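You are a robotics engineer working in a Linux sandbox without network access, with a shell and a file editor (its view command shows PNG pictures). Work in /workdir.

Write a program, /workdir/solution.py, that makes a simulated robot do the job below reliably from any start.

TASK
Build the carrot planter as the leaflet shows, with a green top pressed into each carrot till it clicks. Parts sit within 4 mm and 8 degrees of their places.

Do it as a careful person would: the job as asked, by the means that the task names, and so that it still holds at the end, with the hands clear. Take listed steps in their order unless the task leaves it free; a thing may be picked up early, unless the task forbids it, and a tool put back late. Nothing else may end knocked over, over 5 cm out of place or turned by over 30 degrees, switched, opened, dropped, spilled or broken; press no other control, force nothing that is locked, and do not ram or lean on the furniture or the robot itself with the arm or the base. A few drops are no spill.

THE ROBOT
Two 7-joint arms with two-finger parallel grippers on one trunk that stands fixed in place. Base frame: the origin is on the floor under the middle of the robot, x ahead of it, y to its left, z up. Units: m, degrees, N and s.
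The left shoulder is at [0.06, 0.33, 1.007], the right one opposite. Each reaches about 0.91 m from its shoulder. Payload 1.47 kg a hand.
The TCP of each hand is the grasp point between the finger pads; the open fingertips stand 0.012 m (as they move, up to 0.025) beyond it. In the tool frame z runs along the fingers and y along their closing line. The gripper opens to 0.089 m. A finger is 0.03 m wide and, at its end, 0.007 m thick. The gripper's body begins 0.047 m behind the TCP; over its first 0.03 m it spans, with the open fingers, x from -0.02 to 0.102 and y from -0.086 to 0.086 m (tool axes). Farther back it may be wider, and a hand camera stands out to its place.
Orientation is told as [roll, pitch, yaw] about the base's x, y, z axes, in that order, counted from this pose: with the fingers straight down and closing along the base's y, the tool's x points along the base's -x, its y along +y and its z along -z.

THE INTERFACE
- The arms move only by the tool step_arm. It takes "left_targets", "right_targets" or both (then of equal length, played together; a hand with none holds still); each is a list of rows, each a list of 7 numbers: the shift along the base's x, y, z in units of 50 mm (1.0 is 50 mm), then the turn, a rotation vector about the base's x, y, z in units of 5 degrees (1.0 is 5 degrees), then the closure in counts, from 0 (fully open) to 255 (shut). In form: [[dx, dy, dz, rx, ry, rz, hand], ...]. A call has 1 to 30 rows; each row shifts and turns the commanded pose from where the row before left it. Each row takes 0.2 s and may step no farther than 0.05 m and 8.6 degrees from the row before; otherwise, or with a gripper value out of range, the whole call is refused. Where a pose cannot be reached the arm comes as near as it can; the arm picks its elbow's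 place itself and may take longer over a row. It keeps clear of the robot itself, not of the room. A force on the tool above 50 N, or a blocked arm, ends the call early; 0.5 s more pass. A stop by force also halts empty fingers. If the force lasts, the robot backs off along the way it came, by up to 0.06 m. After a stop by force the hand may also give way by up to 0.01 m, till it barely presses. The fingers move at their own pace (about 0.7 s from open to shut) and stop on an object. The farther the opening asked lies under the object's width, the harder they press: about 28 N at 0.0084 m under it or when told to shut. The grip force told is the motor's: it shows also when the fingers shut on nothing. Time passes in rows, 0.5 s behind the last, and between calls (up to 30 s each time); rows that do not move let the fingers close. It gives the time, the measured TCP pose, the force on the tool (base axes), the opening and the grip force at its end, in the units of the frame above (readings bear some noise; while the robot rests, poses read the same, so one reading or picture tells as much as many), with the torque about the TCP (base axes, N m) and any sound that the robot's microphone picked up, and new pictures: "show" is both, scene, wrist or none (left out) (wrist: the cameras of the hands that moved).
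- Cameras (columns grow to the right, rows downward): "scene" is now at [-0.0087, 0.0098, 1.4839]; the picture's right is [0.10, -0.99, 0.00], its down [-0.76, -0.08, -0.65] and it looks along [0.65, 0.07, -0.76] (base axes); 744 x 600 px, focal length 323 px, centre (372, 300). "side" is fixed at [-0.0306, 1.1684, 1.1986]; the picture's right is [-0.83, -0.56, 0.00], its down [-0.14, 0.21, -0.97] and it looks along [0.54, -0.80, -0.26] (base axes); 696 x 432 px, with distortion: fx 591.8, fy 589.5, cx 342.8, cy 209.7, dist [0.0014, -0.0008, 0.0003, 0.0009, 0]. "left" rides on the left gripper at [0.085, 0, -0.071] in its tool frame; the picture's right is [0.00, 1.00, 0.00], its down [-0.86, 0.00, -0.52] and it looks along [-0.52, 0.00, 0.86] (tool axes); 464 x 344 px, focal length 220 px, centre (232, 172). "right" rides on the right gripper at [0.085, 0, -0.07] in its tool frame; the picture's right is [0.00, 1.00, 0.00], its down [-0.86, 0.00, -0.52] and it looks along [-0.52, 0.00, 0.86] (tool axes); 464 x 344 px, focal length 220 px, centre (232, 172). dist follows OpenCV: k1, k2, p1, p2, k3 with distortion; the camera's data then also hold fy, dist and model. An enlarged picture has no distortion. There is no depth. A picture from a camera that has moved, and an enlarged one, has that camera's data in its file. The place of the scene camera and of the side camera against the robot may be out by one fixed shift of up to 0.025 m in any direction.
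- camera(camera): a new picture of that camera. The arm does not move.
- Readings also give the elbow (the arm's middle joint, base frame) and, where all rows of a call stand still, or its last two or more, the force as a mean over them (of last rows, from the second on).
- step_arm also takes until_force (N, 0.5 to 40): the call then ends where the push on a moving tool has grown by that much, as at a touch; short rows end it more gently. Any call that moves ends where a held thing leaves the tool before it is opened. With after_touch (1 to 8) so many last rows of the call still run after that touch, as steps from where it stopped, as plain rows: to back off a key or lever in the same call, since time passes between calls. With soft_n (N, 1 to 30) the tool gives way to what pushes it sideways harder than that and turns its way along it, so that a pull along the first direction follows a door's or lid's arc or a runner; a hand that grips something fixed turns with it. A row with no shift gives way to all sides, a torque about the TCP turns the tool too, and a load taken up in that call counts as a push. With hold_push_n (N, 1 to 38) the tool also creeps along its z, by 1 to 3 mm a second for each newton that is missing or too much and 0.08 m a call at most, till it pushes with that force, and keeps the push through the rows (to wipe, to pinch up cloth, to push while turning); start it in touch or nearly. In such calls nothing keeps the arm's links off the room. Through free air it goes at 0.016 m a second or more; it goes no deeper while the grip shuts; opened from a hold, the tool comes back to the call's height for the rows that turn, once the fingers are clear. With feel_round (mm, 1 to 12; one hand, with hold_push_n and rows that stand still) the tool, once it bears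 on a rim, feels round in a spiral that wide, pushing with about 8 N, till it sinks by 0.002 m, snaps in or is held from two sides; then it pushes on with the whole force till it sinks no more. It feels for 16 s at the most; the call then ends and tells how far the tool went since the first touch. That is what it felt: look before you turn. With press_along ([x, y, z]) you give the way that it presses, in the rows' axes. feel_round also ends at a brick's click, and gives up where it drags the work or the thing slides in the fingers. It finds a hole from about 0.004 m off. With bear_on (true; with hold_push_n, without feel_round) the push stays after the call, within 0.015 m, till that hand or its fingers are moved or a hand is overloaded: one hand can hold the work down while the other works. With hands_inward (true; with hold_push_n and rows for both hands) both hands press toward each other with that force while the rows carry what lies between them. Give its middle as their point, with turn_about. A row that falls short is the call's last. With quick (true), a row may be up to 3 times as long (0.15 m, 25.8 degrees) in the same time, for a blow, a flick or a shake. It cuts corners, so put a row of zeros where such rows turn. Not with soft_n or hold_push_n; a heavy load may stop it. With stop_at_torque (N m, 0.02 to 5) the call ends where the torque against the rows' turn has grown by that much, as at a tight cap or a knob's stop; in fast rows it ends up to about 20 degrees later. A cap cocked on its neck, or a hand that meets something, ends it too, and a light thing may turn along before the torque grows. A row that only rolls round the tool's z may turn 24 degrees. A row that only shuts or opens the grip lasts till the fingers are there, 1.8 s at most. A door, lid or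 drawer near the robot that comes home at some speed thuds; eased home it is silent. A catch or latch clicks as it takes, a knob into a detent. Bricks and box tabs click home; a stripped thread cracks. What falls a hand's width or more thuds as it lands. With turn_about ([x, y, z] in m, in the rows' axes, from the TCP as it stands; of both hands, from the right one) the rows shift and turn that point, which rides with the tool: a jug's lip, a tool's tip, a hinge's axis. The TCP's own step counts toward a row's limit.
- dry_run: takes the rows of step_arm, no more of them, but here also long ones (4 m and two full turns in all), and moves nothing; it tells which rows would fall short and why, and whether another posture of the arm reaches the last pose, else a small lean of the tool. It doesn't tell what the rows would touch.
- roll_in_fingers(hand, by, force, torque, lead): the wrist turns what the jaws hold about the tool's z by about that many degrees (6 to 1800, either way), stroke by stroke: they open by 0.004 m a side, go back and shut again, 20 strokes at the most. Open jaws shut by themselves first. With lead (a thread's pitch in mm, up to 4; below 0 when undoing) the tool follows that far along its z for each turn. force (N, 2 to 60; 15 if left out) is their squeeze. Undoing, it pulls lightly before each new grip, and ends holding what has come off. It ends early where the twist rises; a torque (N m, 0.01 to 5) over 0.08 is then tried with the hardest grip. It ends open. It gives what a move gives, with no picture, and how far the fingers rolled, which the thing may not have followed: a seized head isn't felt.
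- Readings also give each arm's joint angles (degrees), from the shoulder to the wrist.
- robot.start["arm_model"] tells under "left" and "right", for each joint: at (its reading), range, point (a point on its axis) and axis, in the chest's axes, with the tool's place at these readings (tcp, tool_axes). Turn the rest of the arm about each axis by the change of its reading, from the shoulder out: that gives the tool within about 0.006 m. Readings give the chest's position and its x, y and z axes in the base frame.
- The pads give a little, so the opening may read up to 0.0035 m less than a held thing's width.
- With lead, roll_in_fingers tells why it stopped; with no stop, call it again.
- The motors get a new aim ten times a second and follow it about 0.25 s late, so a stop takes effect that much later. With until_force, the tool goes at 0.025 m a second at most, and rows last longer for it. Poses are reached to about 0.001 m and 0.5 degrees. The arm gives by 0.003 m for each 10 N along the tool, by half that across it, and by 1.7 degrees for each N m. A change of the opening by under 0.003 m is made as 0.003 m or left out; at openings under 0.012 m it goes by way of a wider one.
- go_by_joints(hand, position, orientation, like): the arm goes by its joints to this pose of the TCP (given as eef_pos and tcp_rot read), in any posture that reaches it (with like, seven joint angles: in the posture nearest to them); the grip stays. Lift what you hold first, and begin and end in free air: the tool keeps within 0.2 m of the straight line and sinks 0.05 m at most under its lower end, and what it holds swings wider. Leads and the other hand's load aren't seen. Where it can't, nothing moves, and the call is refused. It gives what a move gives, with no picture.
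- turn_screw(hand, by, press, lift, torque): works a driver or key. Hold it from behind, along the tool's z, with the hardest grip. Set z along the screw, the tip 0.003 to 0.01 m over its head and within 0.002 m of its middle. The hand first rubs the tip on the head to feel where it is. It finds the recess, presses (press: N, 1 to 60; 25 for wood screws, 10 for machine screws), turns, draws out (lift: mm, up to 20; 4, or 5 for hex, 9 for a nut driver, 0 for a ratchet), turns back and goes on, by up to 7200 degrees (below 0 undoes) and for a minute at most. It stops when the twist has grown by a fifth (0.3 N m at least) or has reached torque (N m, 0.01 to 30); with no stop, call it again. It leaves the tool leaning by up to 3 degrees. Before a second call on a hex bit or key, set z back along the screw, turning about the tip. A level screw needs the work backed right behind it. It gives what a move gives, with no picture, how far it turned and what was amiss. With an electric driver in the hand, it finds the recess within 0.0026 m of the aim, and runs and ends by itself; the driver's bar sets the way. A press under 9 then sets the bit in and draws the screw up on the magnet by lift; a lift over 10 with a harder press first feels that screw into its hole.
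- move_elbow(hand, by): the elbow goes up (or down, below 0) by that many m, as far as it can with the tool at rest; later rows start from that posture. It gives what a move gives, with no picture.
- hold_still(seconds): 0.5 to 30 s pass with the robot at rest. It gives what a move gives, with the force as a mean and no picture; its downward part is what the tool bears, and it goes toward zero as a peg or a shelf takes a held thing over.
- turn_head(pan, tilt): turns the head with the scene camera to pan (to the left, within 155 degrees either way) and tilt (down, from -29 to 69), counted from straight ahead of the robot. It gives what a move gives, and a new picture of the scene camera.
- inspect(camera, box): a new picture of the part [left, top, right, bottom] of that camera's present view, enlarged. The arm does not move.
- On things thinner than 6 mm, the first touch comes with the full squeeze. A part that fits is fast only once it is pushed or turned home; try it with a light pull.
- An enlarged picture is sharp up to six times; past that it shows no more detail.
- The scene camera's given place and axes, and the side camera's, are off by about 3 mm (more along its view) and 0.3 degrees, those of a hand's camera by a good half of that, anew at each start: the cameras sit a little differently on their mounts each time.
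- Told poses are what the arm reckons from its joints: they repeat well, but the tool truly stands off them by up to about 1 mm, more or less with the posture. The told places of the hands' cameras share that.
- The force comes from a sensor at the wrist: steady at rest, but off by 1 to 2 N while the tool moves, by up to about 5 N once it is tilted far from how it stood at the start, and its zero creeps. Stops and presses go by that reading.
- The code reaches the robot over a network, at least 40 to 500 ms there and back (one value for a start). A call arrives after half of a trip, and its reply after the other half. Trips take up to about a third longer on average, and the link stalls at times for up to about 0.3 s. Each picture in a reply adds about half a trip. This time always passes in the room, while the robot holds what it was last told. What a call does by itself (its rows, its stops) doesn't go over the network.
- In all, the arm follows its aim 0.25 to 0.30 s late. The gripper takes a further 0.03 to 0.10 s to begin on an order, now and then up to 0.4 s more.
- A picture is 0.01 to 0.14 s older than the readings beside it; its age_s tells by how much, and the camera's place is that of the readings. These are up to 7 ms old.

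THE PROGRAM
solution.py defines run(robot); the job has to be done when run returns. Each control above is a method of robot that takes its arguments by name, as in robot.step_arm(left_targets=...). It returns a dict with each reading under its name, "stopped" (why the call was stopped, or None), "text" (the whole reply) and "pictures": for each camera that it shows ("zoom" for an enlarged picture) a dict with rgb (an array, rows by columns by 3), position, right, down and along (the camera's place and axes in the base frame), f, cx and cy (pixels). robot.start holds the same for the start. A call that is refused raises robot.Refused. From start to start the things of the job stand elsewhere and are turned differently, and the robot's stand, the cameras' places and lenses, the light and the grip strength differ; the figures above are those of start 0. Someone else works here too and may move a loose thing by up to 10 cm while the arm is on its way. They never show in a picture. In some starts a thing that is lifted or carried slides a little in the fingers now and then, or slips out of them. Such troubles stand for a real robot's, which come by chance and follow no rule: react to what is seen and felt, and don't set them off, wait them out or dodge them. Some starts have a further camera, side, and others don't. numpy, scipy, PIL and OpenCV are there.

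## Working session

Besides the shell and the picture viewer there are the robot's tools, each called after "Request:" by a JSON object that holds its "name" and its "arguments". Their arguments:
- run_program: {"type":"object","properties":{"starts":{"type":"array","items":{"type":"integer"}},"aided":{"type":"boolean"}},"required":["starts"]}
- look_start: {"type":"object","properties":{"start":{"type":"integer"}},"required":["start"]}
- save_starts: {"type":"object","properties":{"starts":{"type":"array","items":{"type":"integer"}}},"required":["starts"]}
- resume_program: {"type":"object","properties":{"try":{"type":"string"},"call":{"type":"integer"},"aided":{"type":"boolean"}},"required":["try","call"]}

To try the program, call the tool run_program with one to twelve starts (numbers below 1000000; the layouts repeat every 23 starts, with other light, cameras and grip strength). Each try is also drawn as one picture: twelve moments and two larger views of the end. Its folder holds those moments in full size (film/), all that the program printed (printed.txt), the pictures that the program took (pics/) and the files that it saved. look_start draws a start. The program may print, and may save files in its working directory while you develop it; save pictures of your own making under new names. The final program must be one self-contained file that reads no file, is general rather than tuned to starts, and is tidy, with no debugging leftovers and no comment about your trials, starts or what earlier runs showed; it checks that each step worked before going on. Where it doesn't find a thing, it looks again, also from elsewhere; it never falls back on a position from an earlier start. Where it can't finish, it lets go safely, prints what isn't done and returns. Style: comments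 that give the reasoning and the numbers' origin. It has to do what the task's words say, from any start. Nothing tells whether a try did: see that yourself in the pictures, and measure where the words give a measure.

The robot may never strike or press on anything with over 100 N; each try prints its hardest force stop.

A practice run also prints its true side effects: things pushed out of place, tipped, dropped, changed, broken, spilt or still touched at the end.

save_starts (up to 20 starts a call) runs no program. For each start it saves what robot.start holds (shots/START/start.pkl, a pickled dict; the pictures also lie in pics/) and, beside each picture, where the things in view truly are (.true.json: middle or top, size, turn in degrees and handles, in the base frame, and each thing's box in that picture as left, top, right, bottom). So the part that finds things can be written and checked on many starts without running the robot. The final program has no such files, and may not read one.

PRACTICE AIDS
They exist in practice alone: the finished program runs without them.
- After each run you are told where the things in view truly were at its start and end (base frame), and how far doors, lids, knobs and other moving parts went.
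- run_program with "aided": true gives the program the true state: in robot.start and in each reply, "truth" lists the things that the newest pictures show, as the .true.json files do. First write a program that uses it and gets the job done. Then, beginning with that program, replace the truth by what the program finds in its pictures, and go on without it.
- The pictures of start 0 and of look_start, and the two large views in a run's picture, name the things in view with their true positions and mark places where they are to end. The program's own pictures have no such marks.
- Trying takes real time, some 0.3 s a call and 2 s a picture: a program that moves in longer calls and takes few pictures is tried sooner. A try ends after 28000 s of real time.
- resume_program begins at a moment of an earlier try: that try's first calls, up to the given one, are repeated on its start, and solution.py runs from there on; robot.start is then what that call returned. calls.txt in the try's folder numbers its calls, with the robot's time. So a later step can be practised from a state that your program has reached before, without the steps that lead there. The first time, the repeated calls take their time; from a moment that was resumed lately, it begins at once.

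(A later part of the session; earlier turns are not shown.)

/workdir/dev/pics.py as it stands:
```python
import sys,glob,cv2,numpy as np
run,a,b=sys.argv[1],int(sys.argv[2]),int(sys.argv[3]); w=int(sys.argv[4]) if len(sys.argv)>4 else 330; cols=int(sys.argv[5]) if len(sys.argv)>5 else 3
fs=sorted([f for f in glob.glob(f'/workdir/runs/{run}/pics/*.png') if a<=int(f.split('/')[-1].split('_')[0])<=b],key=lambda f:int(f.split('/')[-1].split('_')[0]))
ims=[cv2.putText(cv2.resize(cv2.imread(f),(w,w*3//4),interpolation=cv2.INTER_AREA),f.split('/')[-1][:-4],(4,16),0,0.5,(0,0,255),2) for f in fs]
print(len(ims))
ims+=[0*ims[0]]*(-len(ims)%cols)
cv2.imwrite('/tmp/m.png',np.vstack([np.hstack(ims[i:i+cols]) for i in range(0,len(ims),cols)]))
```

View /tmp/m.png

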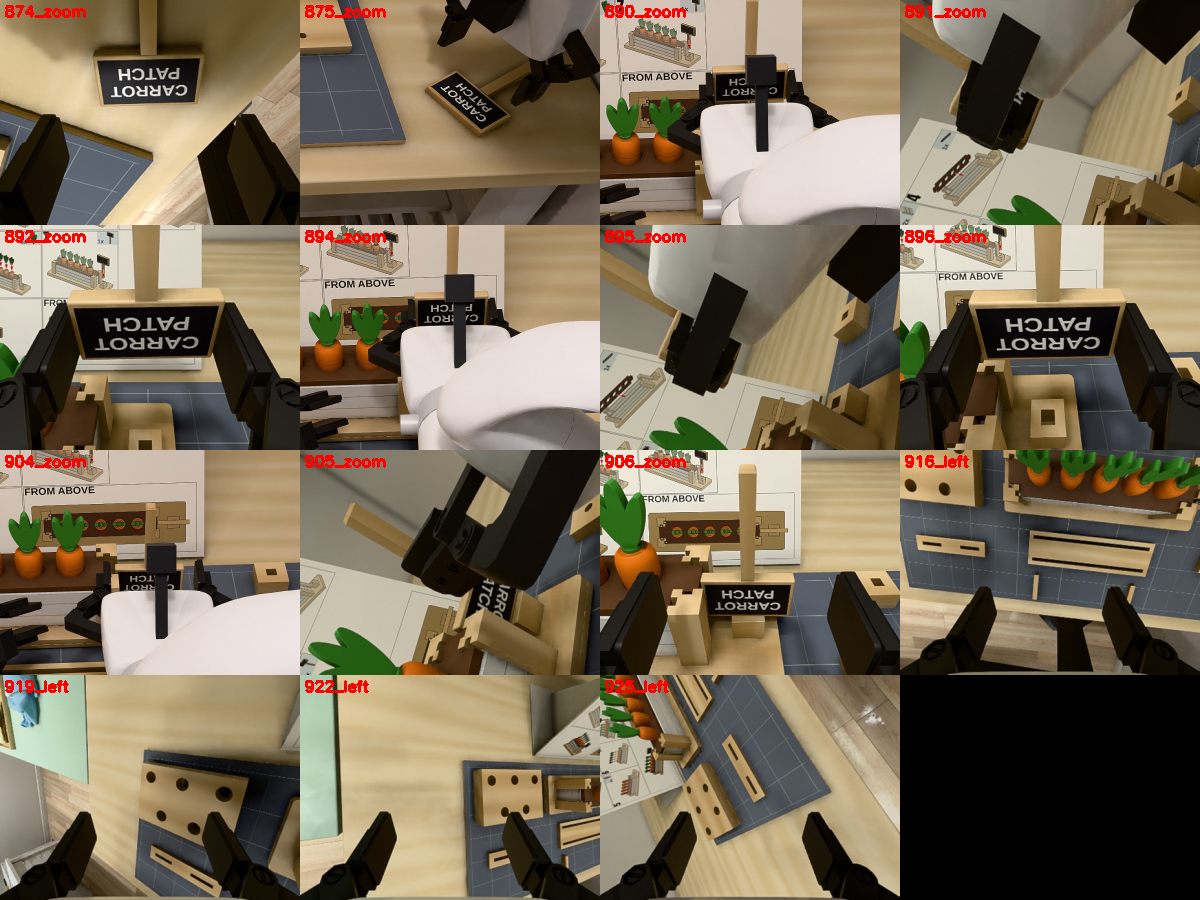

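```bash
cd /workdir; cat src/40_vision.py
```

```text
# ----------------------------------------------------------------------------------------------------------
# Seeing: shapes are laid over the edges in the pictures
# ----------------------------------------------------------------------------------------------------------

def spread(shift, degrees):
    """Covariance of a pose correction, from its standard deviations."""
    return np.diag(np.concatenate([np.ones(3) * shift, np.ones(3) * np.radians(degrees)]) ** 2)


class View:
    """A picture with its camera's pose (x right, y down, z ahead) and the solids of room and robot."""

    def __init__(self, picture, T, cover, balance=1.0):
        self.rgb = cv2.GaussianBlur(np.asarray(picture["rgb"] * balance, np.float32), (0, 0), 0.8) + 1
        self.f, self.centre = picture["f"], np.array([picture["cx"], picture["cy"]])
        self.size = np.array(self.rgb.shape[1::-1])
        self.T, self.cover = T, cover

    @property
    def eye(self):
        return self.T[:3, 3]

    def project(self, points):
        """Pixels of the points, and how many pixels a millimetre makes at each."""
        local = (points - self.eye) @ self.T[:3, :3]
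        scale = self.f / np.maximum(local[..., 2], 1.0)
        return self.centre + local[..., :2] * scale[..., None], scale

    def sparse(self):
        """Every other pixel: colours, rays, and how far each gets to room or robot, table, mat and wood."""
        pixels = grid(*[np.arange(1, size, 2) for size in self.size])
        rays = unit((pixels.reshape(-1, 2) - self.centre) / self.f @ self.T[:3, :2].T + self.T[:3, 2])
        groups = [self.cover] + np.split(KIT.solids, [1, 2])
        return self.sample(pixels), rays, [first_hit(self.eye, rays, group) for group in groups]

    def holds(self, pixels):
        return np.all((pixels > 4) & (pixels < self.size - 4), -1)

    def shows(self, points, solids):
        return self.holds(self.project(points)[0]) & ~hidden(points, self.eye, np.concatenate([solids, self.cover]))

    def sample(self, grid):
        """Colours at a grid of pixel places, red first. Pixel centres lie at the halves."""
        colours = cv2.remap(self.rgb, (grid - 0.5).astype(np.float32), None, cv2.INTER_LINEAR,
                            borderMode=cv2.BORDER_REPLICATE)
        return np.moveaxis(colours, -1, 0)


def outlines(view, shape, T):
    """For each convex piece, the corners on its outline and their pixels."""
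    for piece in shape.pieces:
        points = apply(T, piece)
        pixels = view.project(points)[0]
        order = cv2.convexHull(pixels.astype(np.float32), returnPoints=False)[:, 0]
        yield points[order], pixels[order]


def expected_edges(view, shape, T, solids):
    """Points where the view should show an edge of the shape, the edges' normals, and which are outline."""
    marks = shape.marks @ T[:3, :3].T
    marks[:, 0] += T[:3, 3]
    marks = marks[np.sum(unit(view.eye - marks[:, 0]) * marks[:, 2], 1) > 0.2]
    points, tangents = [marks[:, 0]], [marks[:, 1]]
    loops = list(outlines(view, shape, T))
    for loop, pixels in loops:
        lengths = np.linalg.norm(np.roll(pixels, -1, 0) - pixels, axis=1) + 1e-9
        ends = np.cumsum(lengths)
        arc = np.arange(2, ends[-1], max(4, 1.2 * view.project(loop)[1].mean(), ends[-1] / 240))
        i = np.searchsorted(ends, arc)
        sides = (np.roll(loop, -1, 0) - loop)[i]
        along = loop[i] + sides * (1 - (ends[i] - arc) / lengths[i])[:, None]
        outer, spots = np.ones(len(i), bool), view.project(along)[0]
        for _, other in loops:
            if other is not pixels:
                normals = unit((np.roll(other, -1, 0) - other)[:, ::-1] * (1, -1))
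                outer &= (spots @ normals.T - np.sum(other * normals, 1)).max(1) > 1.5
        points.append(along[outer])
        tangents.append(unit(sides[outer]))
    points, tangents = np.vstack(points), np.vstack(tangents)
    seen = np.flatnonzero(view.shows(points, solids))
    seen = seen[::len(seen) // 700 + 1]
    direction = view.project(points[seen] + 0.1 * tangents[seen])[0] - view.project(points[seen])[0]
    return points[seen], unit(direction[:, ::-1] * (1, -1)), seen >= len(marks)


def found_edges(view, pixels, normals, reach, colour, coloured):
    """The strongest colour steps across each expected edge: their offsets in pixels and strengths (0 to 1).

    `coloured` tells, from 0 to 1, how far a step has to lead out of the given colour in order to count.
    """
    offsets = np.arange(-reach - 4, reach + 4.1, 0.5)
    grid = pixels[:, None] + offsets[:, None] * normals[:, None]
    sideways = (normals[:, ::-1] * (1, -1))[:, None]
    profile = sum(view.sample(grid + k * sideways) for k in (-1.5, 0, 1.5)) / 3
    step = np.linalg.norm(np.roll(profile, -2, 2) - np.roll(profile, 2, 2), axis=0)
    grain = 3 + 1.5 * np.percentile(step, 30)
    before, after = np.roll(step, 1, 1), np.roll(step, -1, 1)
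    strength = ((step >= before) & (step > after)) * np.maximum(0, 1 - grain / (step + 1e-6))
    if np.any(coloured):
        member = colour(*profile)
        inside = np.maximum(np.roll(member, 4, 1), np.roll(member, 8, 1))
        outside = np.minimum(np.roll(member, -4, 1), np.roll(member, -8, 1))
        strength *= 1 - coloured[:, None] * (1 - ramp(inside - outside, 0, 0.6))
    strength[:, np.abs(offsets) > reach] = 0
    exact = offsets + 0.25 * (before - after) / np.minimum(before - 2 * step + after, -1e-3)
    best = np.argsort(-strength, 1)[:, :int(3 + reach / 8)]
    return np.take_along_axis(exact, best, 1), np.take_along_axis(strength, best, 1)


def fit(shape, T, views, solids, prior, pivot=None, doubt=None, rounds=3):
    """Moves a shape from T until its edges lie on those in the views.

    `prior` is the covariance of the correction about `pivot`, and `doubt` how widely to search, if that is
    less. Since a neighbouring edge is easily taken for the right one, many first guesses are followed and
    the one that explains the most edges wins. Returns the pose, its covariance, and the share of the
    expected edges that were found.
    """
    pivot = apply(T, shape.middle) if pivot is None else pivot
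    doubt = prior if doubt is None else doubt
    stiffness, total, share, covariance = inv(prior), np.zeros(6), 0.0, prior
    # Orange and green stand out against everything; white is also the leaflet's colour.
    trust = {CARROT: 1.0, TOP: 1.0, SIDE_PANEL: 0.4, END_PANEL: 0.4}.get(shape, 0.0)
    for _ in range(rounds):
        slopes, offsets, strengths, noise = [], [], [], []
        for view in views:
            points, normals, outline = expected_edges(view, shape, T, solids)
            if len(points) < 6:
                continue
            pixels, scale = view.project(points)
            depthwise = -np.sum(normals * (pixels - view.centre), 1) / view.f
            shift = scale[:, None] * np.column_stack([normals, depthwise]) @ view.T[:3, :3].T
            slope = np.hstack([shift, np.cross(points - pivot, shift)])
            reach = int(np.clip(4 + 3 * np.sqrt(np.sum(slope @ doubt * slope, 1)).mean(), 5, 72))
            offset, strength = found_edges(view, pixels, normals, reach, trust and shape.colours[0], trust * outline)
            padding = ((0, 0), (0, 12 - offset.shape[1]))
            slopes.append(slope)
            offsets.append(np.pad(offset, padding))
            strengths.append(np.pad(strength, padding))
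            noise.append(np.hypot(0.7, 0.2 * scale))
        if not slopes:
            return T, covariance, 0.0
        slope, offset, strength, noise = map(np.concatenate, (slopes, offsets, strengths, noise))
        used = max(1, np.count_nonzero(strength.any(0)))
        offset, strength = offset[:, :used], strength[:, :used]
        play = np.sqrt(np.sum(slope @ doubt * slope, 1))
        count = int(np.clip(8 * np.mean(play / noise), 4, 80))
        steps = np.random.default_rng(0).normal(size=(count, 6)) @ np.linalg.cholesky(doubt).T
        steps[0] = 0
        for narrowing in (0.7, 0.5, 0.35, 0.25, 0.15, 0.08, 0.03, 0, 0):
            width = np.hypot(narrowing * play, noise)
            miss = offset - (steps @ slope.T)[..., None]
            match = strength / (1 + (miss / width[:, None]) ** 2 / 3) ** 2
            nearest = match.argmax(2)[..., None]
            miss, match = (np.take_along_axis(a, nearest, 2)[..., 0] for a in (miss, match))
            # Neighbouring points err together, so each counts for a third of a measurement.
            weight = match / width ** 2 / 3
            normal = (slope.T * weight[:, None]) @ slope + stiffness
            pull = (weight * miss) @ slope - (total + steps) @ stiffness
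            steps += np.linalg.solve(normal, pull[..., None])[..., 0]
        best = np.argmax(match.sum(1) - 0.5 * np.sum((total + steps) @ stiffness * (total + steps), 1))
        T = pose(pivot) @ nudge(steps[best]) @ pose(-pivot) @ T
        pivot, total = pivot + steps[best, :3], total + steps[best]
        covariance, share = inv(normal[best]), np.mean(match[best] > 0.2)
        doubt = doubt / (25 if share > 0.6 else 3) + covariance
    return T, covariance, share


class Calibration:
    """Where the robot stands in the kit's frame and how its cameras sit, as one Kalman filter.

    The starting errors are the stated ones: up to 25 mm for the scene camera, about 2 mm for the hands'.
    """

    def __init__(self):
        # Only the mat's height is taken as known; the kit is searched for all around this point.
        self.base = inv(pose((650, 60, 748)))
        self.mounts = {camera: np.eye(4) for camera in CAMERAS}
        sizes = [spread((200, 200, 3), (0.03, 0.03, 20)), spread(12, 0.4), spread(2, 0.2), spread(2, 0.2)]
        self.covariance = np.diag(np.concatenate([np.diag(size) for size in sizes]))
        self.wood = {camera: WOOD[None] for camera in CAMERAS}

    def balance(self, camera):
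        """The gains that give the kit's wood its usual colour, leaving out what was overexposed."""
        seen = self.wood[camera]
        return WOOD / np.median(seen[seen[:, 0] <= max(250, np.percentile(seen[:, 0], 15))], 0)

    def learn_colour(self, camera, view, solids):
        spots = np.vstack([RANDOM.uniform((x - a, y - b, z), (x + a, y + b, z), (int(a * b / 30), 3))
                           for x, y, a, b, z in BLOCKS])
        colours, before = view.sample(view.project(spots)[0][None])[:, 0].T, self.balance(camera)
        self.wood[camera] = np.vstack([self.wood[camera], colours[view.shows(spots, solids)] / before])
        view.rgb *= self.balance(camera) / before

    def camera_pose(self, camera, picture):
        told = pose(1000 * np.array(picture["position"]), axes(picture["along"], picture["right"]))
        return self.base @ told @ self.mounts[camera]

    def register(self, camera, view, solids, learn=False, doubt=None):
        """Corrects the view's pose by the kit's edges in it and returns the share of them that was found.

        With `learn` the filter takes the correction in.
        """
        effect = np.zeros((6, 24))
        effect[:, :6] = np.eye(6)
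        effect[:3, 3:6] = np.cross(np.eye(3), view.eye).T
        i = 6 + 6 * CAMERAS.index(camera)
        effect[:, i:i + 6] = np.kron(np.eye(2), view.T[:3, :3])
        # An arm stands off its told pose by up to 1 mm, differently in each posture.
        prior = effect @ self.covariance @ effect.T + (spread(0.3, 0.03) if camera == "scene" else spread(0.5, 0.08))
        seen, covariance, share = fit(KIT, np.eye(4), [view], solids, prior, view.eye, doubt, 4 if learn else 2)
        if share > 0.5:
            corrected = inv(seen) @ view.T
            change = np.concatenate([corrected[:3, 3] - view.eye, Rotation.from_matrix(seen[:3, :3].T).as_rotvec()])
            view.T = corrected
            if learn:
                self.learn_colour(camera, view, solids)
                gain = self.covariance @ effect.T @ inv(prior)
                self.covariance = self.covariance - gain @ (prior - covariance) @ gain.T
                steps = (gain @ change).reshape(4, 6)
                self.base = nudge(steps[0]) @ self.base
                for name, step in zip(CAMERAS, steps[1:]):
                    self.mounts[name] = self.mounts[name] @ nudge(step)
        return share


def grid(xs, ys):
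    return np.stack(np.meshgrid(xs, ys), -1)


def find_mat(view):
    """The kit's rough pose, from the pattern that the bluish mat makes among the wood."""
    plane = np.pad(grid(np.arange(-600, 500, 4.0), np.arange(-900, 900, 4.0)), ((0, 0), (0, 0), (0, 1)))
    r, _, b = view.sample(view.project(plane)[0])
    bluish = np.clip(6 * (b - r) / (b + r + 10) + 0.3, -1, 1)
    bluish *= view.shows(plane.reshape(-1, 3), ROOM[:0]).reshape(bluish.shape)
    window, results = plane[90:-90, 55:-70], []
    for yaw in range(-25, 26):
        local = window.reshape(-1, 3) @ rot(EZ, yaw)
        mat, table = (np.all(np.abs(local[:, :2] - s[:2, 3]) < s[:2, 4], 1) for s in (MAT, TABLE))
        mat[mat] = ~hidden(local[mat], view.eye @ rot(EZ, yaw), KIT.solids)
        pattern = (2.0 * mat - table).reshape(window.shape[:2])
        scores = cv2.matchTemplate(bluish.astype(np.float32), pattern.astype(np.float32), cv2.TM_CCORR_NORMED)
        row, column = np.unravel_index(scores.argmax(), scores.shape)
        results.append((pose(plane[row, column] - window[0, 0], rot(EZ, yaw)), scores.max()))
    return max(results, key=lambda result: result[1])[0]


def find_leaflet(view):
    """The leaflet's pose behind the mat: about where the picture is paler inside its rim than outside."""
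    sheets = [apply(LEAN, [(0, y * (210 + out), z) for y, z in ((-1, 200), (-1, 5 - out), (1, 5 - out), (1, 200))])
              for out in (-5, 5)]
    rims = np.array([np.linspace(sheet[:-1], sheet[1:], 25).reshape(-1, 3) for sheet in sheets])
    spots = np.pad(grid(np.arange(80, 190, 3), np.arange(-150, 150, 3)), ((0, 0), (0, 0), (0, 1))).reshape(-1, 3)
    results = []
    for yaw in range(-15, 16):
        r, _, b = view.sample(view.project(spots[:, None] + TABLE_Z * EZ + rims.reshape(-1, 3) @ rot(EZ, -yaw))[0])
        scores = np.clip(np.subtract(*np.split(b / r, 2, 1)), 0, 0.15).mean(1)
        results.append((pose(spots[scores.argmax()] + TABLE_Z * EZ, rot(EZ, yaw)), scores.max()))
    rough = max(results, key=lambda result: result[1])[0]
    return fit(LEAFLET, rough, [view], KIT.solids, spread((7, 7, 0.01), (0.01, 0.01, 1.5)), rough[:3, 3])[0]


def colour_weight(colour, colours, behind):
    """What each pixel says for (up to 1) or against (down to -1) a thing of some colour.

    `behind` numbers what the pixel would show otherwise: room or robot, table, mat, wood, then other parts.
    The colour counts for nothing before the first of these, nor before whatever mostly has it anyway.
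    """
    member, telling = colour(*colours), 1
    usual = np.bincount(behind.ravel(), member.ravel(), 3) / np.maximum(np.bincount(behind.ravel(), None, 3), 1)
    usual[0] = 1
    if colour is black:
        # Shadows on the mat are black too. The sign's lettering belongs to its face, and from afar makes it grey.
        member, usual[2], telling = cv2.morphologyEx(member, cv2.MORPH_CLOSE, np.ones((5, 5))), 1, wooden(*colours)
    if colour is white:
        # White in deep shade takes on the colour of the wood around it.
        telling = 1 - shade(*colours)
    return member * ramp(usual[behind], 0.6, 0.25) - (1 - member) * telling


class Evidence:
    """What the colours in some views say for or against a kind of part at any pose, given the other parts."""

    def __init__(self, kind, views, others):
        self.kind, self.maps, spots = kind, [], [np.zeros((0, 4))]
        for view in views:
            colours, rays, depths = view.sparse
            depths = np.array(depths + [first_hit(view.eye, rays, solids) for solids in others])
            behind, depth = depths.argmin(0), depths.min(0)
            # The mat's rim is as brown as the table.
            behind = (behind - (behind == 2) * (view.eye[2] + depth * rays[:, 2] < -0.5)).reshape(colours[0].shape)
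            weights = np.array([colour_weight(colour, colours, behind) for colour in kind.colours])
            stress = 1
            if kind in (CARROT, TOP):
                # Where two carrots or tops touch, the rim of their patch tells more than its inside.
                inside = cv2.GaussianBlur(kind.colours[0](*colours), (0, 0), 1.5 * view.f / np.median(depth))
                stress = 1.6 - 1.2 * inside * (weights > 0)
            self.maps.append((view, np.float32([weights, weights * stress]), depth.reshape(behind.shape)))
            for coat, weight in enumerate(weights):
                sure = np.flatnonzero(cv2.erode(weight, np.ones((3, 3))) > 0.3)
                sure = sure[RANDOM.random(len(sure)) < (depth[sure] / view.f) ** 2]
                points = view.eye + rays[sure] * (depth[sure] - RANDOM.exponential(25, len(sure)))[:, None]
                spots.append(np.column_stack([points, np.full(len(sure), coat)]))
        self.spots = np.vstack(spots)

    def votes(self, points, coats, normals=None, rim=False):
        """The evidence at each point, summed over the views that have it in sight, and the most it could be."""
        total, most = np.zeros((2, *points.shape[:-1]))
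        for view, weights, depth in self.maps:
            pixels, toward = view.project(points)[0], view.eye - points
            seen = view.holds(pixels)
            if seen.any():
                distance = np.sqrt(np.einsum("...i,...i", toward, toward))
                column, row = np.moveaxis(np.clip(pixels, 0, view.size - 2).astype(int) // 2, -1, 0)
                seen &= distance < depth[row, column] + 3
                if normals is not None:
                    seen = seen * np.maximum(np.einsum("...i,...i", normals, toward), 0) / distance
                total, most = total + seen * weights[int(rim), coats, row, column], most + seen
        return total, most

    def weigh(self, poses, rim=False):
        """The same for the part at each pose, summed over its surface."""
        points, normals = (rows @ poses[..., :3, :3].swapaxes(-1, -2) for rows in self.kind.skin)
        if white in self.kind.colours:
            # A face that looks down or to the back wall takes on the table's colour.
            normals *= (normals @ (EZ - EX) > 0)[..., None]
        return np.sum(self.votes(points + poses[..., None, :3, 3], self.kind.coats, normals, rim), -1)

    def score(self, poses, leniency):
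        """The evidence, less a price for reaching into the table or hovering above it.

        Rough guesses need some `leniency`, or they would lose against those that are out of sight.
        """
        points = self.kind.points @ poses[..., :3, :3].swapaxes(-1, -2) + poses[..., None, :3, 3]
        lowest = np.min(points[..., 2] - ground(points), -1)
        total, most = self.weigh(poses, True)
        return total + leniency * most - np.where(lowest < 0, -2 * lowest, 0.15 * lowest)

    def distinct(self, poses, scores, count):
        """The best poses, without those whose two ends lie close to a better one's."""
        poses = poses[np.argsort(-scores)[:4 * count]]
        ends = np.hstack([poses[:, :3, 3], poses[:, :3, 3] + poses[:, :3, :3] @ (2 * self.kind.middle)])
        return poses[~np.tril(cdist(ends, ends) < 12, -1).any(1)][:count]

    def guesses(self):
        """A few likely poses: random ones at coloured spots, bettered by ever smaller random steps.

        The spots around them are used up, so that another call looks elsewhere.
        """
        kind, count = self.kind, 2500
        if len(self.spots) < 5:
            return []
        R = rot(EZ, RANDOM.uniform(0, 360, count)) @ RANDOM.choice(kind.rests, count)
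        points, coats = self.spots[:, :3], self.spots[:, 3].astype(int)
        odds = 2 ** self.votes(points, coats)[0].clip(max=2)
        chosen = RANDOM.choice(len(odds), count, p=odds / odds.sum())
        centres = np.array([kind.skin[0][kind.coats == coat].mean(0) for coat in range(len(kind.colours))])
        poses = pose(points[chosen], R) @ pose(-centres[coats[chosen]])
        scores = self.score(poses, 0.8)
        for count, size in zip(np.geomspace(120, 16, 16).astype(int), np.geomspace(9, 1, 16)):
            poses = self.distinct(poses, scores, count)
            steps = RANDOM.normal(size=(len(poses) * 12, 2, 3)) * size * RANDOM.random((len(poses) * 12, 2, 1))
            steps[::12] = 0
            turns = Rotation.from_rotvec(steps[:, 1] * 2 / min(kind.radius, 60)).as_matrix()
            poses = poses[:, None] @ kind.at(kind.middle + steps[:, 0], turns).reshape(-1, 12, 4, 4)
            scores = self.score(poses, 0.09 * size)
            poses, scores = poses[np.arange(len(poses)), scores.argmax(1)], scores.max(1)
        poses = self.distinct(poses, scores, 6)
        self.spots = self.spots[cdist(points, np.vstack([apply(T, centres) for T in poses])).min(1) > 35]
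        return poses


def ground(points, margin=0):
    """The height of mat or table under the points, with the mat taken to be wider by a margin."""
    return np.where(np.all(np.abs(points[..., :2] - MAT[:2, 3]) < MAT[:2, 4] + margin, -1), 0, TABLE_Z)


def bedded(T):
    """The pose near T in which a top lies flat on the ground."""
    flat = TOP.at(apply(T, TOP.middle), spin(2, np.arctan2(T[1, 2], T[0, 2])) @ TOP.rests[0])
    points = apply(flat, TOP.corners)
    return raised(flat, np.max(ground(points) - points[:, 2]))


def search(kind, views, others, hints):
    """The pose of a part of this kind that is none of the others (given by their solids), or None.

    The `hints` are tried first. Both the edges and the colours have to agree; of the sign's two colours only
    one stands out at a time. Before the leaflet no colour stands out, so a hint also holds if nearly all of its
    edges are found and the colours say little against it.
    """
    evidence, solids = Evidence(kind, views, others), np.concatenate([KIT.solids, *others])
    results, prior = [], spread((6, 6, 3), 10)
    # On the table's wood only the edges tell on which side of the sign's board the stem is, so both are tried.
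    turns = [np.eye(4), pose(212 * EZ, rot(EX, 180))] if kind is SIGN else [np.eye(4)]
    for guesses in itertools.chain([hints], (evidence.guesses() for _ in range(4))):
        for guess in guesses:
            rough, _, share = fit(kind, guess, views, solids, prior, doubt=spread(2, 120 / kind.radius))
            for turn in turns if share > 0.35 else ():
                T, _, share = fit(kind, rough @ turn, views, solids, prior, doubt=spread(kind.radius / 30, 1))
                total, most = evidence.weigh(T)
                if (share > 0.55 and total > max(5 / share, 0.25 * most / len(kind.colours))
                        or guesses is hints and share > 0.85 and total > 5 - 0.2 * most):
                    results.append((share if kind is SIGN else total * share, share, T))
        if results:
            break
    else:
        return None
    _, share, T = max(results, key=lambda result: result[0])
    if kind is TOP:
        # Its soft outline tells little about a top's slope. If it fits nearly as well lying flat, then it does.
        flat, _, flat_share = fit(kind, bedded(T), views, solids, spread((3, 3, 0.2), (0.3, 0.3, 5)))
        return flat if flat_share > share - 0.085 else T
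    return T
```

```bash
cd /workdir; cat src/30_models.py
```

```text
# ----------------------------------------------------------------------------------------------------------
# The kit and its parts. All sizes were measured in enlarged pictures taken from several sides.
# ----------------------------------------------------------------------------------------------------------

def rectangle(x, y, half_x, half_y, z):
    return np.array([(x + a * half_x, y + b * half_y, z) for a, b in ((-1, -1), (1, -1), (1, 1), (-1, 1))], float)


def circle(x, y, radius, z, corners=20):
    a = np.arange(corners) * 2 * np.pi / corners
    return np.column_stack([x + radius * np.cos(a), y + radius * np.sin(a), np.full(corners, z)])


def turned(profile):
    """Corners of a convex lathe shape, from its (z, radius) pairs."""
    return np.vstack([circle(0, 0, radius, z, 32) for z, radius in profile])


def slab(outline, half_x):
    """Corners of a flat convex piece, from its (y, z) outline."""
    return np.array([(x, y, z) for y, z in outline for x in (-half_x, half_x)], float)


def corners(solid):
    return apply(solid[:, :4], np.array(list(itertools.product((-1, 1), repeat=3))) * solid[:3, 4])


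def surface(pieces, count):
    """Random points on the outside of convex pieces, and their normals."""
    hulls = [ConvexHull(piece) for piece in pieces]
    triangles = np.vstack([hull.points[hull.simplices] for hull in hulls])
    areas = np.linalg.norm(np.cross(*np.diff(triangles, axis=1).swapaxes(0, 1)), axis=1)
    chosen = RANDOM.choice(len(areas), count, p=areas / areas.sum())
    points = np.einsum("ni,nij->nj", RANDOM.dirichlet(np.ones(3), count), triangles[chosen])
    normals = np.vstack([hull.equations[:, :3] for hull in hulls])[chosen]
    outside = np.all([((points + 0.3 * normals) @ hull.equations[:, :3].T + hull.equations[:, 3]).max(1) > 0
                      for hull in hulls], 0)
    return points[outside], normals[outside]


def evenly(rows, count):
    """So many of the rows, each as far as can be from those before."""
    chosen, distance = [0], np.inf
    while len(chosen) < count:
        distance = np.minimum(distance, np.linalg.norm(rows - rows[chosen[-1]], axis=1))
        chosen.append(distance.argmax())
    return rows[chosen]


class Shape:
    """A thing as solids (to keep clear of), convex pieces (its outline) and closed lines on its faces."""

    def __init__(self, solids, pieces, lines):
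        self.solids, self.pieces = np.array(solids), pieces
        marks = []
        for line, facing in lines:
            for a, b in zip(line, np.roll(line, -1, 0)):
                length = np.linalg.norm(b - a)
                count = max(1, int(length / (2.5 if length < 40 else 7)))
                marks += [(a + (b - a) * (i + 0.5) / count, unit(b - a), facing) for i in range(count)]
        self.marks = np.array(marks, float).reshape(-1, 3, 3)


TABLE_Z, BASE_Z, POST_Z, SOCKET_Z, RACK_Z = -8.0, 16.0, 82.0, 40.0, 10.0
MIDDLE_Y, SOCKET_Y = 20.0, -147.0
HOLE_YS = 42.0 * np.arange(-2, 3)
TABLE = box((-295, 560), (-625, 625), (-70, TABLE_Z))
MAT = box((-245, 85), (-410, 410), (-30, 0))
# Fixed blocks as (x, y, half x, half y, top): the base, its socket for the sign, the racks of the side and end
# panels, the sign's stand, and the two blocks with spare holes for tops and carrots.
BLOCKS = [(0, 0, 50, 175, BASE_Z), (0, SOCKET_Y, 13.9, 13.9, SOCKET_Z), (-115, 0, 34.7, 125.3, RACK_Z),
          (-130, 290, 15.7, 72.2, RACK_Z), (45, -290, 17.7, 17.7, 22), (-77.5, -305, 50.4, 77.9, 12),
          (7.5, 305, 55, 82.4, 32)]


def kit_shape():
    solids = [TABLE, MAT] + [box((x - a, x + a), (y - b, y + b), (-20, z)) for x, y, a, b, z in BLOCKS]
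    lines = [rectangle(*sizes) for sizes in BLOCKS + [(-80, 0, 165, 410, 0), (0, SOCKET_Y, 5.6, 5.6, SOCKET_Z)]]
    lines += [circle(0, MIDDLE_Y + y, 6.05, BASE_Z) for y in HOLE_YS]
    for (x, y, _, _, z), radius in zip(BLOCKS[-2:], (3.9, 10.55)):
        lines += [circle(x + 32.5 * (-1) ** i, y + 30 * i, radius, z) for i in range(-2, 3)]
    post = [(15, 112), (22.35, 112), (22.35, 117.1), (29.65, 117.1), (29.65, 112), (37, 112), (37, 134), (15, 134),
            (15, 126.65), (20.05, 126.65), (20.05, 119.35), (15, 119.35)]
    for a, b in itertools.product((-1, 1), repeat=2):
        solids.append(block((26 * a, MIDDLE_Y + 123 * b, POST_Z / 2), (11, 11, POST_Z / 2)))
        lines.append(np.array([(a * x, MIDDLE_Y + b * y, POST_Z) for x, y in post]))
    solids += [box((-232, -172), (y - 5, y + 5), (0, 12)) for y in (-105, 105)]
    return Shape(solids, [], [(line, EZ) for line in lines])


KIT = kit_shape()
# The leaflet is an A3 card with a printed frame. It leans back on a prop; its origin is on the table below it.
LEAN = pose(R=rot(EY, 30))
LEAFLET = Shape([*placed(LEAN, box((-1.5, 10), (-212, 212), (3, 310))[None]),
                 box((3, 185), (-212, 212), (-5, 4)), box((90, 185), (-150, 150), (0, 150))], [],
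                [(apply(LEAN, [(0, -y, low), (0, y, low), (0, y, high), (0, -y, high)]), -LEAN[:3, 0])
                 for y, low, high in ((210, 6.5, 306.5), (201, 14, 275))])
# The table stands in a corner, with a second table on its left.
ROOM = np.array([box((-2000, 1000), (-900, -606), (-800, 2000)), box((540, 900), (-900, 2000), (-800, 2000)),
                 box((-80, 560), (625, 2000), (-70, 10)), box((-80, 560), (800, 2000), (0, 120))])


def ramp(value, low, high):
    return np.clip((value - low) / (high - low), 0, 1)


# Colour classes, from 0 to 1. Each camera is first balanced so that the kit's wood reads as WOOD.
WOOD = np.array([175, 147, 103])


def orange(r, g, b):
    """Shaded wood is nearly as saturated as a carrot, but yellower; an overexposed carrot is yellower too."""
    return ramp(g / r - 0.15 * ramp(g, 100, 140), 0.66, 0.58) * ramp(b / g, 0.56, 0.44) * ramp(r, 45, 75)


def green(r, g, b):
    return ramp(g / (np.maximum(r, b) + 3), 1.15, 1.4)


def white(r, g, b):
    """Bluer than the table, brighter and less blue than the mat."""
    return ramp(b / r, 0.74, 0.82) * ramp(b / r - r / 500, 0.88, 0.78) * ramp(r, 65, 95)


def shade(r, g, b):
    return ramp(r, 105, 80) * ramp(b / r, 1, 0.9)


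def brown(r, g, b):
    """The soil board is duller than a carrot, and redder in hue (0.5 to 0.65) than the wood (up to 0.42)."""
    return ramp((r - g) / np.maximum(r - b, 1), 0.42, 0.48) * ramp(r - b, 6, 14) * ramp(r - b, 100, 80)


def black(r, g, b):
    return ramp(np.maximum(r, np.maximum(g, b)), 60, 35)


def wooden(r, g, b):
    return ramp(b / r, 0.8, 0.7) * ramp(r, 40, 60) * ramp(np.abs(g / r - 0.8), 0.22, 0.14)


class Kind(Shape):
    """A sort of part. Its frame is the kit's when it is built in, with the origin at the middle of its foot.

    `same` are the turns about its middle that leave it looking the same, `rests` the ways it may lie about,
    and `paint` tells which of the `colours` a point of its surface has, or -1 where there is a hole.
    """

    def __init__(self, name, colours, solids, pieces, lines, same, rests, paint=lambda x, y, z: 0 * x):
        super().__init__(solids, pieces, lines)
        self.name, self.colours, self.rests = name, colours, np.array(rests)
        self.corners = np.vstack(pieces)
        self.middle = EZ * self.corners[:, 2].max() / 2
        self.radius = np.linalg.norm(self.corners - self.middle, axis=1).max()
        self.same = np.array([self.at(self.middle, R) for R in [np.eye(3)] + same])
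        points, normals = surface(pieces, 6000)
        self.points = evenly(points, 40)
        # Patches of the surface: their middles, their normals scaled by their areas, and their colours.
        samples = np.column_stack([points, 5 * normals, 1000 * paint(*points.T)])[paint(*points.T) >= 0]
        patches, labels = kmeans2(samples, evenly(samples, 140), minit="matrix")
        middles, normals, areas = patches[:, :3], patches[:, 3:6] / 5, 160 * np.bincount(labels) / len(labels)
        self.skin = middles - 0.5 * normals, normals * areas[:, None]
        self.coats = np.round(patches[:, 6] / 1000).astype(int)

    def at(self, middle, R):
        return pose(middle - R @ self.middle, R)


def panel_kind(name, half, rests):
    """A white board, 6 by 54 mm in section, whose edges are chamfered by 1.5 mm at the top and the foot."""
    rims = [rectangle(0, 0, 3 - cut, half - cut, z) for cut, z in ((1.2, 0), (0, 1.5), (0, 52.5), (1.2, 54))]
    faces = [(np.array([(3 * x, y, z) for y, z in ((-half, 1.5), (half, 1.5), (half, 52.5), (-half, 52.5))]), x * EX)
             for x in (-1, 1)]
    return Kind(name, [white], [box((-3, 3), (-half, half), (0, 54))], [np.vstack(rims)], faces, HALF_TURNS, rests)


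def soil_kind():
    solids = [box((-29, 29), (-111.1, 111.1), (0, 8)), box((-14, 14), (-129, 129), (0, 8))]
    side = np.array([(14, -129), (14, -111.1), (29, -111.1), (29, 111.1), (14, 111.1), (14, 129)])
    lines = [(line, facing) for z, facing in ((0, -EZ), (8, EZ))
             for line in [np.column_stack([np.vstack([side, -side]), np.full(12, z)])]
             + [circle(0, y, 14.75, z, 24) for y in HOLE_YS]]
    return Kind("soil board", [brown], solids, [corners(s) for s in solids], lines, HALF_TURNS, [UPRIGHT, FLAT],
                lambda x, y, z: -1 * (np.hypot(x, y - HOLE_YS[:, None]).min(0) < 15))


def carrot_kind():
    heights, radii = np.transpose(CARROT_PROFILE)
    solids = [block(z * EZ, (0, 0, 2), np.interp(z, heights, radii)) for z in (5, 13, 22, 32, 43, 55, 68, 82)]
    solids.append(block(93 * EZ, (4.5, 4.5, 0), 7))
    crown = [(circle(0, 0, radius, 100), EZ) for radius in (3.8, radii[-1])]
    return Kind("carrot", [orange], solids, [turned(CARROT_PROFILE)], crown, [], [rot(EY, 85), UPRIGHT, rot(EY, 180)])


def top_kind():
    side = np.array([(0, 13), (5.3, 13), (9.2, 20), (13.2, 30), (15.4, 39), (16, 45), (15.3, 49), (13.6, 50.6),
                     (11.5, 49.7), (8.5, 46.3), (5.4, 41.5), (0, 28)])
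    middle = np.array([(5.3, 13), (5.4, 41.5), (4.3, 50), (2.7, 56), (1.2, 59.3), (0, 60)])
    leaves = [side, side * (-1, 1), np.vstack([middle, middle * (-1, 1)])]
    pieces = [turned([(0, 2.6), (1, 3.5), (10, 3.5)]), turned([(10, 7), (13, 7)])] + [slab(leaf, 4) for leaf in leaves]
    solids = [rod(3.5 * EZ, 10 * EZ, 3.5), block(11.5 * EZ, (5, 5, 0), 1.8), box((-4, 4), (-4.5, 4.5), (13, 60))]
    solids += [block((0, 7.6 * y, 32.5), (2, 2.6, 16.5), 2, rot(EX, -17 * y)) for y in (-1, 1)]
    return Kind("top", [green], solids, pieces, [], HALF_TURNS[2:], [rot(EY, 93), UPRIGHT, rot(EX, 74)])


def sign_kind():
    solids = [box((-5, 5), (-5, 5), (0, 86)), box((-5, 5), (-36, 36), (85, 127))]
    faces = [(np.array([(5 * x, y, z) for y, z in ((-33, 88), (33, 88), (33, 124), (-33, 124))]), x * EX)
             for x in (-1, 1)]
    return Kind("sign", [wooden, black], solids, [corners(s) for s in solids], faces, HALF_TURNS[2:], [FLAT, UPRIGHT],
                lambda x, y, z: (np.abs(y) < 33) & (np.abs(z - 106) < 18))


HALF_TURNS = [rot(axis, 180) for axis in np.eye(3)]
UPRIGHT, FLAT = np.eye(3), rot(EY, 90)
CARROT_PROFILE = [(0, 2.3), (1.2, 3.2), (8, 5), (17, 6.95), (25, 8.45), (35, 10.05), (45, 11.4), (55, 12.55),
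                  (65, 13.4), (75, 14.05), (83, 14.4), (88, 14.5), (92, 14.1), (95, 13.35), (98, 11.9), (100, 9.9)]
SIDE_PANEL = panel_kind("side panel", 116, [UPRIGHT, FLAT])
END_PANEL = panel_kind("end panel", 19.4, [UPRIGHT, FLAT, rot(EX, 30), rot(EX, 60), rot(EX, 90)])
SOIL, CARROT, TOP, SIGN = soil_kind(), carrot_kind(), top_kind(), sign_kind()

# Where the parts belong, in the leaflet's order. A carrot's tip ends 8 mm down a hole of the base.
PLACES = {SIDE_PANEL: [pose((x, MIDDLE_Y, BASE_Z)) for x in (26, -26)],
          END_PANEL: [pose((0, MIDDLE_Y + y, BASE_Z), rot(EZ, 90)) for y in (-123, 123)],
          SOIL: [pose((0, MIDDLE_Y, BASE_Z + 54))],
          CARROT: [pose((0, MIDDLE_Y + y, 8)) for y in HOLE_YS],
          TOP: [pose((0, MIDDLE_Y + y, 98)) for y in HOLE_YS],
          SIGN: [pose((0, SOCKET_Y, BASE_Z))]}
# The slots of the racks. They are looked at first, and count only if the pictures show the part there.
SLOTS = {SIDE_PANEL: [(-92, 0, 0), (-138, 0, 0)], END_PANEL: [(-130, 250, 0), (-130, 330, 0)],
         SOIL: [(-202.3, 0, 12)], SIGN: [(45, -290, 0)]}
```

```bash
cd /workdir; ls runs/046_start117/pics/*.png | sed 's/.*\///;s/.png//' | sort -n | awk -F_ '$1>480 && $1<875' | sed 's/_zoom/z/;s/_left/L/;s/_right/R/' | tr '\n' ' '; cat dev/du.py dev/drv_common.py dev/d2.py
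```

```text
481z 484z 485z 497z 498z 499z 501z 502z 503z 508z 509z 510z 531z 532z 536z 537z 549z 550z 556z 557z 568z 569z 570z 573z 574z 575z 580z 581z 582z 601z 602z 603z 610z 611z 626z 627z 634z 635z 648z 649z 650z 652z 653z 654z 662z 663z 664z 684z 685z 686z 694z 695z 711z 712z 720z 721z 732z 733z 734z 737z 738z 739z 747z 748z 749z 766z 767z 768z 773z 774z 790z 791z 794z 795z 807z 817z 818z 832z 833z 834z 836z 837z 838z 845z 846z 847z 864z 865z 866z 874z import pickle,glob,time,json,sys
from util import loadpic,montage,truth
from sol import *
np.set_printoptions(precision=2,suppress=True,linewidth=170)
def robot_solids(B,r):
    S=[]
    for h in HANDS:
        F=B@link_frames(h,np.array(r[h+'_joint angles']))
        S+=[placed(T,s) for T,s in zip(F,LINKS[h]+[hand_solids(r[h+'_opening']*1000)])]
    return np.concatenate(S)
def start_views(s):
    st=pickle.load(open(f'/workdir/shots/{s}/start.pkl','rb')); c=Calibration()
    mk=lambda n:View(st['pictures'][n],c.camera_pose(n,st['pictures'][n]),robot_solids(c.base,st))
    K,sc=find_mat(mk('scene')),0; c.base=inv(K)@c.base; V={};sh=[sc]
    for n in c.CAMERAS:
        V[n]=mk(n); sh.append(c.register(n,V[n],KIT.solids,True,spread(7,0.6) if n=='scene' else None))
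    return c,V,np.array(sh)
def overlay(view,items,solids=KIT.solids,s=1):
    im=cv2.resize(np.clip(view.rgb,0,255).astype(np.uint8),None,fx=s,fy=s,interpolation=cv2.INTER_CUBIC)
    for shape,T in items:
        for u,v in view.project(expected_edges(view,shape,T,solids)[0])[0]*s: im[int(v):int(v)+1+(s>1),int(u):int(u)+1+(s>1)]=(255,0,255) if shape is not KIT else (0,255,255)
    return im
def cal_views():
    from util import calpics
    G,K=calpics(); K=K.copy(); K[:3,3]*=1000; V={}
    names=pickle.load(open('/workdir/dev/groups7.pkl','rb'))
    for g,ns in zip(G,names):
        for p,n in zip(g,ns):
            T=pose(1000*p['position'],axes(p['along'],p['right']))
            i=int(n.split('/')[-1][:3])
            V[i]=View(p,T,placed(T@inv(CAMERA_ON_HAND),hand_solids(88.8)) if i<115 else ROOM[:0])
    return V,inv(K)
KINDS={k.name:k for k in (SIDE_PANEL,END_PANEL,SOIL,CARROT,TOP,SIGN)}
NAMES={'carrot top':TOP,'long side panel':SIDE_PANEL,'short end panel':END_PANEL,'soil board':SOIL,'garden sign':SIGN,'wooden carrot':CARROT}
def rundir(r): return sorted(glob.glob(f'/workdir/runs/{r}' if '_' in r else f'/workdir/runs/{r}_*'))[0]
def room(s): return np.concatenate([ROOM,placed(pickle.load(open('/workdir/dev/leaflets2.pkl','rb'))[s],LEAFLET.solids)])
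def load_run(r):
    L,D=pickle.load(open(rundir(r)+'/log.pkl','rb'))
    fs=sorted([f for f in glob.glob(rundir(r)+'/pics/*.png') if '/000_' not in f],key=lambda f:int(f.split('/')[-1].split('_')[0]))
    ns=[i+1 for i,l in enumerate(L) if l[0] in('turn_head','camera','inspect')]
    for d in D:
        if 'picture' not in d: d['file']=fs[ns.index(d['n'])]
        if int(r[:3])<18: d['robot_solids']=np.concatenate([d['robot_solids'],room(int(rundir(r).split('start')[1])%23)])
    return L,D
def run_view(d):
    p=d.get('picture') or loadpic(d['file'])
    if isinstance(p['rgb'],bytes): p=dict(p,rgb=cv2.imdecode(np.frombuffer(p['rgb'],np.uint8),1)[...,::-1])
    v=View(p,d['T'],d['robot_solids'],d['balance']); v.d=d; return v
def label(im,t):
    im=np.ascontiguousarray(im); cv2.putText(im,str(t),(4,16),0,0.55,(255,0,0),2); return im
def small(v,items=(),w=464):
    return label(cv2.resize(overlay(v,items),(w,w*3//4),interpolation=cv2.INTER_AREA),v.d['n'])
import types
def state(run,n):
    S=pickle.load(open(rundir(run)+'/states.pkl','rb'));s=S[n];parts=[]
    for d in s['parts']:
        parts.append(Part(KINDS[d['kind']],None));vars(parts[-1]).update(dict(d,kind=KINDS[d['kind']],tries=[]))
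    for p in parts:
        if p.place is not None: p.place=min(PLACES[p.kind],key=lambda T:difference(T,p.place)[0])
    L=pickle.load(open(rundir(run)+'/log.pkl','rb'))[0]
    r=[l[2] for l in L[:n] if 'left_eef_pos' in l[2]] or [l[2] for l in L[::-1] if 'left_eef_pos' in l[2]]
    rig=Rig(types.SimpleNamespace(start=dict(r[-1],pictures=S['lenses'])),parts)
    rig.room=s['room'] if int(run[:3])>27 else room(int(rundir(run).split('start')[1])%23);vars(rig.calibration).update(s['cal']);rig.held={h:(parts[i],seat) for h,(i,seat) in s['held'].items()}
    return rig


# ---- development driver
import pickle, time, traceback
np.set_printoptions(precision=2, suppress=True, linewidth=200)
LOG = []; LAST = [None]
_call = Rig.call
def call(self, control, **kw):
    t = time.time()
    try: r = _call(self, control, **kw)
    except Setback as e:
        if "no way" not in str(e): print("REFUSED", len(LOG) + 1, e)
        LOG.append((control, kw, {}, 0))
        raise
    for p in (r.get("pictures") or {}).values(): LAST[0] = p
    LOG.append((control, kw, {k: v for k, v in r.items() if k != "pictures"}, time.time() - t))
    if r.get("stopped") and "as much as was asked" not in r["stopped"]: print("STOP", len(LOG), control, r["stopped"])
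    known = ("t:", "left", "right", "chest", "head pan", "stops so", "stopped", "hardest")
    extra = [l for l in r["text"].split("\n") if not l.startswith(known)] if "left_eef_pos" in r else []
    if extra: print("   TEXT", len(LOG), extra)
    return r
Rig.call = call
VIEWS = []
_photo = Rig.photograph
def photograph(self, camera, *a, **k):
    v = _photo(self, camera, *a, **k)
    v.number = len(LOG)
    VIEWS.append(dict(n=len(LOG), camera=camera, T=v.T, picture=dict(LAST[0], rgb=cv2.imencode(".jpg", np.asarray(LAST[0]["rgb"], np.uint8)[..., ::-1], [cv2.IMWRITE_JPEG_QUALITY, 96, cv2.IMWRITE_JPEG_SAMPLING_FACTOR, cv2.IMWRITE_JPEG_SAMPLING_FACTOR_444])[1].tobytes()), robot_solids=v.cover, balance=self.calibration.balance(camera), base=self.calibration.base.copy(), mounts=dict(self.calibration.mounts),
                      parts=[(p.kind.name, p.T) for p in self.parts], tools={h: self.tool(h) for h in HANDS}))
    return v
Rig.photograph = photograph
def save():
    pickle.dump((LOG, VIEWS), open("log.pkl", "wb"))
    pickle.dump(STATES, open("states.pkl", "wb"))
    print("calls", len(LOG), "real in calls", round(sum(l[3] for l in LOG)), "cpu", round(time.process_time()))
RIG = [None]
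NAMES = {'carrot top': TOP, 'long side panel': SIDE_PANEL, 'short end panel': END_PANEL, 'soil board': SOIL, 'garden sign': SIGN, 'wooden carrot': CARROT}
def say(*a): print(f"  [{len(LOG)}]", *[round(float(x), 2) if isinstance(x, float) else x for x in a])
def true_of(kind, T):
    best = None
    for l in LOG[::-1][:3]:
        th = l[2].get("truth") or []
        for t in (th["things"] if isinstance(th, dict) else th):
            if NAMES.get(t["name"]) is kind:
                d = apply(T, kind.middle) - apply(RIG[0].calibration.base, 1000 * np.array(t["centre"]))
                if best is None or np.linalg.norm(d) < np.linalg.norm(best[0]): best = d, t.get("tilt")
    return best if best and np.linalg.norm(best[0]) < 40 else ""
def note(what, part, T, share):
    say(what, part.kind.name, T[:3, 3].round(1), f"tilt {angle(T[:3, 2], EZ):.1f} share {share:.2f} moved", (T[:3, 3] - part.T[:3, 3]).round(1), Rotation.from_matrix(T[:3, :3] @ part.T[:3, :3].T).as_rotvec(degrees=True).round(1), "err", *true_of(part.kind, T))
def desc(m):
    if isinstance(m, Shove): return f"SHOVE {m.part.kind.name} {m.part.middle.round()} by {m.stroke.round()} t{angle(m.start[:3,2],-EZ):.0f} turn {difference(m.goal,m.part.T)[1]:.0f} c{m.cost:.0f}"
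    pk = m.part.T @ m.turn @ m.grasp; pt = m.goal @ m.grasp; pad = apply(inv(m.grasp), m.pinch.spot)
    return "ASIDE " * (m.place is None) + f"{m.part.kind.name} {m.part.middle.round()} {m.hand[0]} w{m.pinch.width:.0f} d{fingertip(m.pinch.width)-pad[2]:.1f} o{pad[0]:.0f} tilt {angle(pk[:3,2],-EZ):.0f}>{angle(pt[:3,2],-EZ):.0f} az{np.degrees(np.arctan2(pt[1,2],pt[0,2])):.0f} slide {m.slide:.0f} cost {m.cost:.1f}"
STATES = {}
KINDS = {k.name: k for k in NAMES.values()}
def snapshot(rig):
    import copy
    STATES[len(LOG)] = copy.deepcopy(dict(cal=vars(rig.calibration), parts=[dict(vars(p), kind=p.kind.name, tries=[]) for p in rig.parts], room=rig.room, aims=rig.aims, closure=rig.closure,
        held={h: (rig.parts.index(p), s) for h, (p, s) in rig.held.items()}))
    STATES["lenses"] = rig.lenses
    if len(LOG) > LIMIT and not rig.held: raise RuntimeError("limit")
def restore(robot, run, n):
    S = pickle.load(open(f"/workdir/runs/{run}/states.pkl", "rb")); s = S[n]
    parts = []
    for d in s["parts"]:
        parts.append(Part(KINDS[d["kind"]], None)); vars(parts[-1]).update(dict(d, kind=KINDS[d["kind"]], tries=[]))
    for p in parts:
        if p.place is not None: p.place = min(PLACES[p.kind], key=lambda T: difference(T, p.place)[0])
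    robot.start["pictures"] = S["lenses"]
    if "left_eef_pos" not in robot.start: robot.start.update({k: v for k, v in robot.hold_still(seconds=0.5).items() if k != "pictures"}); n += 1
    rig = RIG[0] = Rig(robot, parts)
    vars(rig.calibration).update(s["cal"]); rig.aims, rig.closure = s["aims"], s["closure"]
    rig.room = s["room"] if "room" in s else np.concatenate([ROOM, placed(pickle.load(open("/workdir/dev/leaflets.pkl", "rb"))[2], LEAFLET)])
    rig.held = {h: (parts[i], seat) for h, (i, seat) in s["held"].items()}
    LOG.extend([("old", {}, {}, 0)] * n)
    return rig
def stocked(part, found):
    if found is None or part.T is not None and difference(found, part.T)[0] > 4: say("stock", part.kind.name, part.T is not None and part.middle.round(), found is not None and apply(found, part.kind.middle).round())
def announce(rig, move): print(len(LOG), desc(move), rig.readings["t"])
_aim = Rig.aim_camera
def aim_camera(self, *a):
    ok = _aim(self, *a)
    if not ok: say("observer", False)
    return ok
Rig.aim_camera = aim_camera
def fresh(robot, tops):
    """resume without saved state: everything up to the carrots is built, and the tops at these places"""
    for h in HANDS:
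        if robot.hold_still(seconds=0.5)[h + "_gripper_force"] > 5:
            robot.step_arm(**{h + "_targets": [[0] * 6 + [170]]}); robot.step_arm(**{h + "_targets": [[0, 0, 0.2, 0, 0, 0, 170]] * 8}); LOG.extend([("old", {}, {}, 0)] * 2)
    robot.start.update(robot.hold_still(seconds=0.5))
    robot.start["pictures"] = {c: robot.camera(camera=c)["pictures"][c] for c in CAMERAS}; LOG.extend([("old", {}, {}, 0)] * 6)
    parts = []
    for kind, places in PLACES.items():
        for i, place in enumerate(places):
            p = Part(kind, None); parts.append(p)
            if kind is SIGN: p.T = pose(SLOTS[SIGN][0])
            elif kind is not TOP or i in tops: p.T = p.place = place; p.clicked = True; p.doubtful = False
    rig = Rig(robot, parts); find_kit(rig)
    return rig
_run = run
_init = Rig.__init__
def init(self, *a): _init(self, *a); RIG[0] = self
Rig.__init__ = init
def run(robot):
    try:
        if RESUME and RESUME[0] == "fresh":
            LOG.extend([("old", {}, {}, 0)] * RESUME[1]); rig = fresh(robot, RESUME[2]); AFTER(rig); build(rig); print("END", len(open_places(rig)))
        elif RESUME:
            rig = restore(robot, *RESUME); AFTER(rig); build(rig); print("END", len(open_places(rig)))
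        else: _run(robot)
    except Exception: print(traceback.format_exc()[-900:])
    finally:
        save()
        print(" " * 1990)
def AFTER(rig): pass
UNSURE = False
LIMIT = 1600
RESUME = None

_stock = take_stock; STOCKS = [0]
def take_stock(*a):
    STOCKS[0] += 1
    if STOCKS[0] > 9: raise RuntimeError("limit")
    _stock(*a)
```

```bash
cd /workdir; ls runs/046_start117/pics/*.png | sed 's/.*\///;s/.png//' | sort -n | awk -F_ '$1>380 && $1<486' | sed 's/_zoom/z/;s/_left/L/;s/_right/R/' | tr '\n' ' '; python dev/pics.py 046_start117 520 560 300 4
```

```text
383z 384z 385z 387z 389z 390z 399z 400z 401z 408z 409z 420z 421z 429z 430z 440L 443L 445L 447L 453R 455R 457R 459R 461z 462z 463z 467z 468z 480z 481z 484z 485z 8
```

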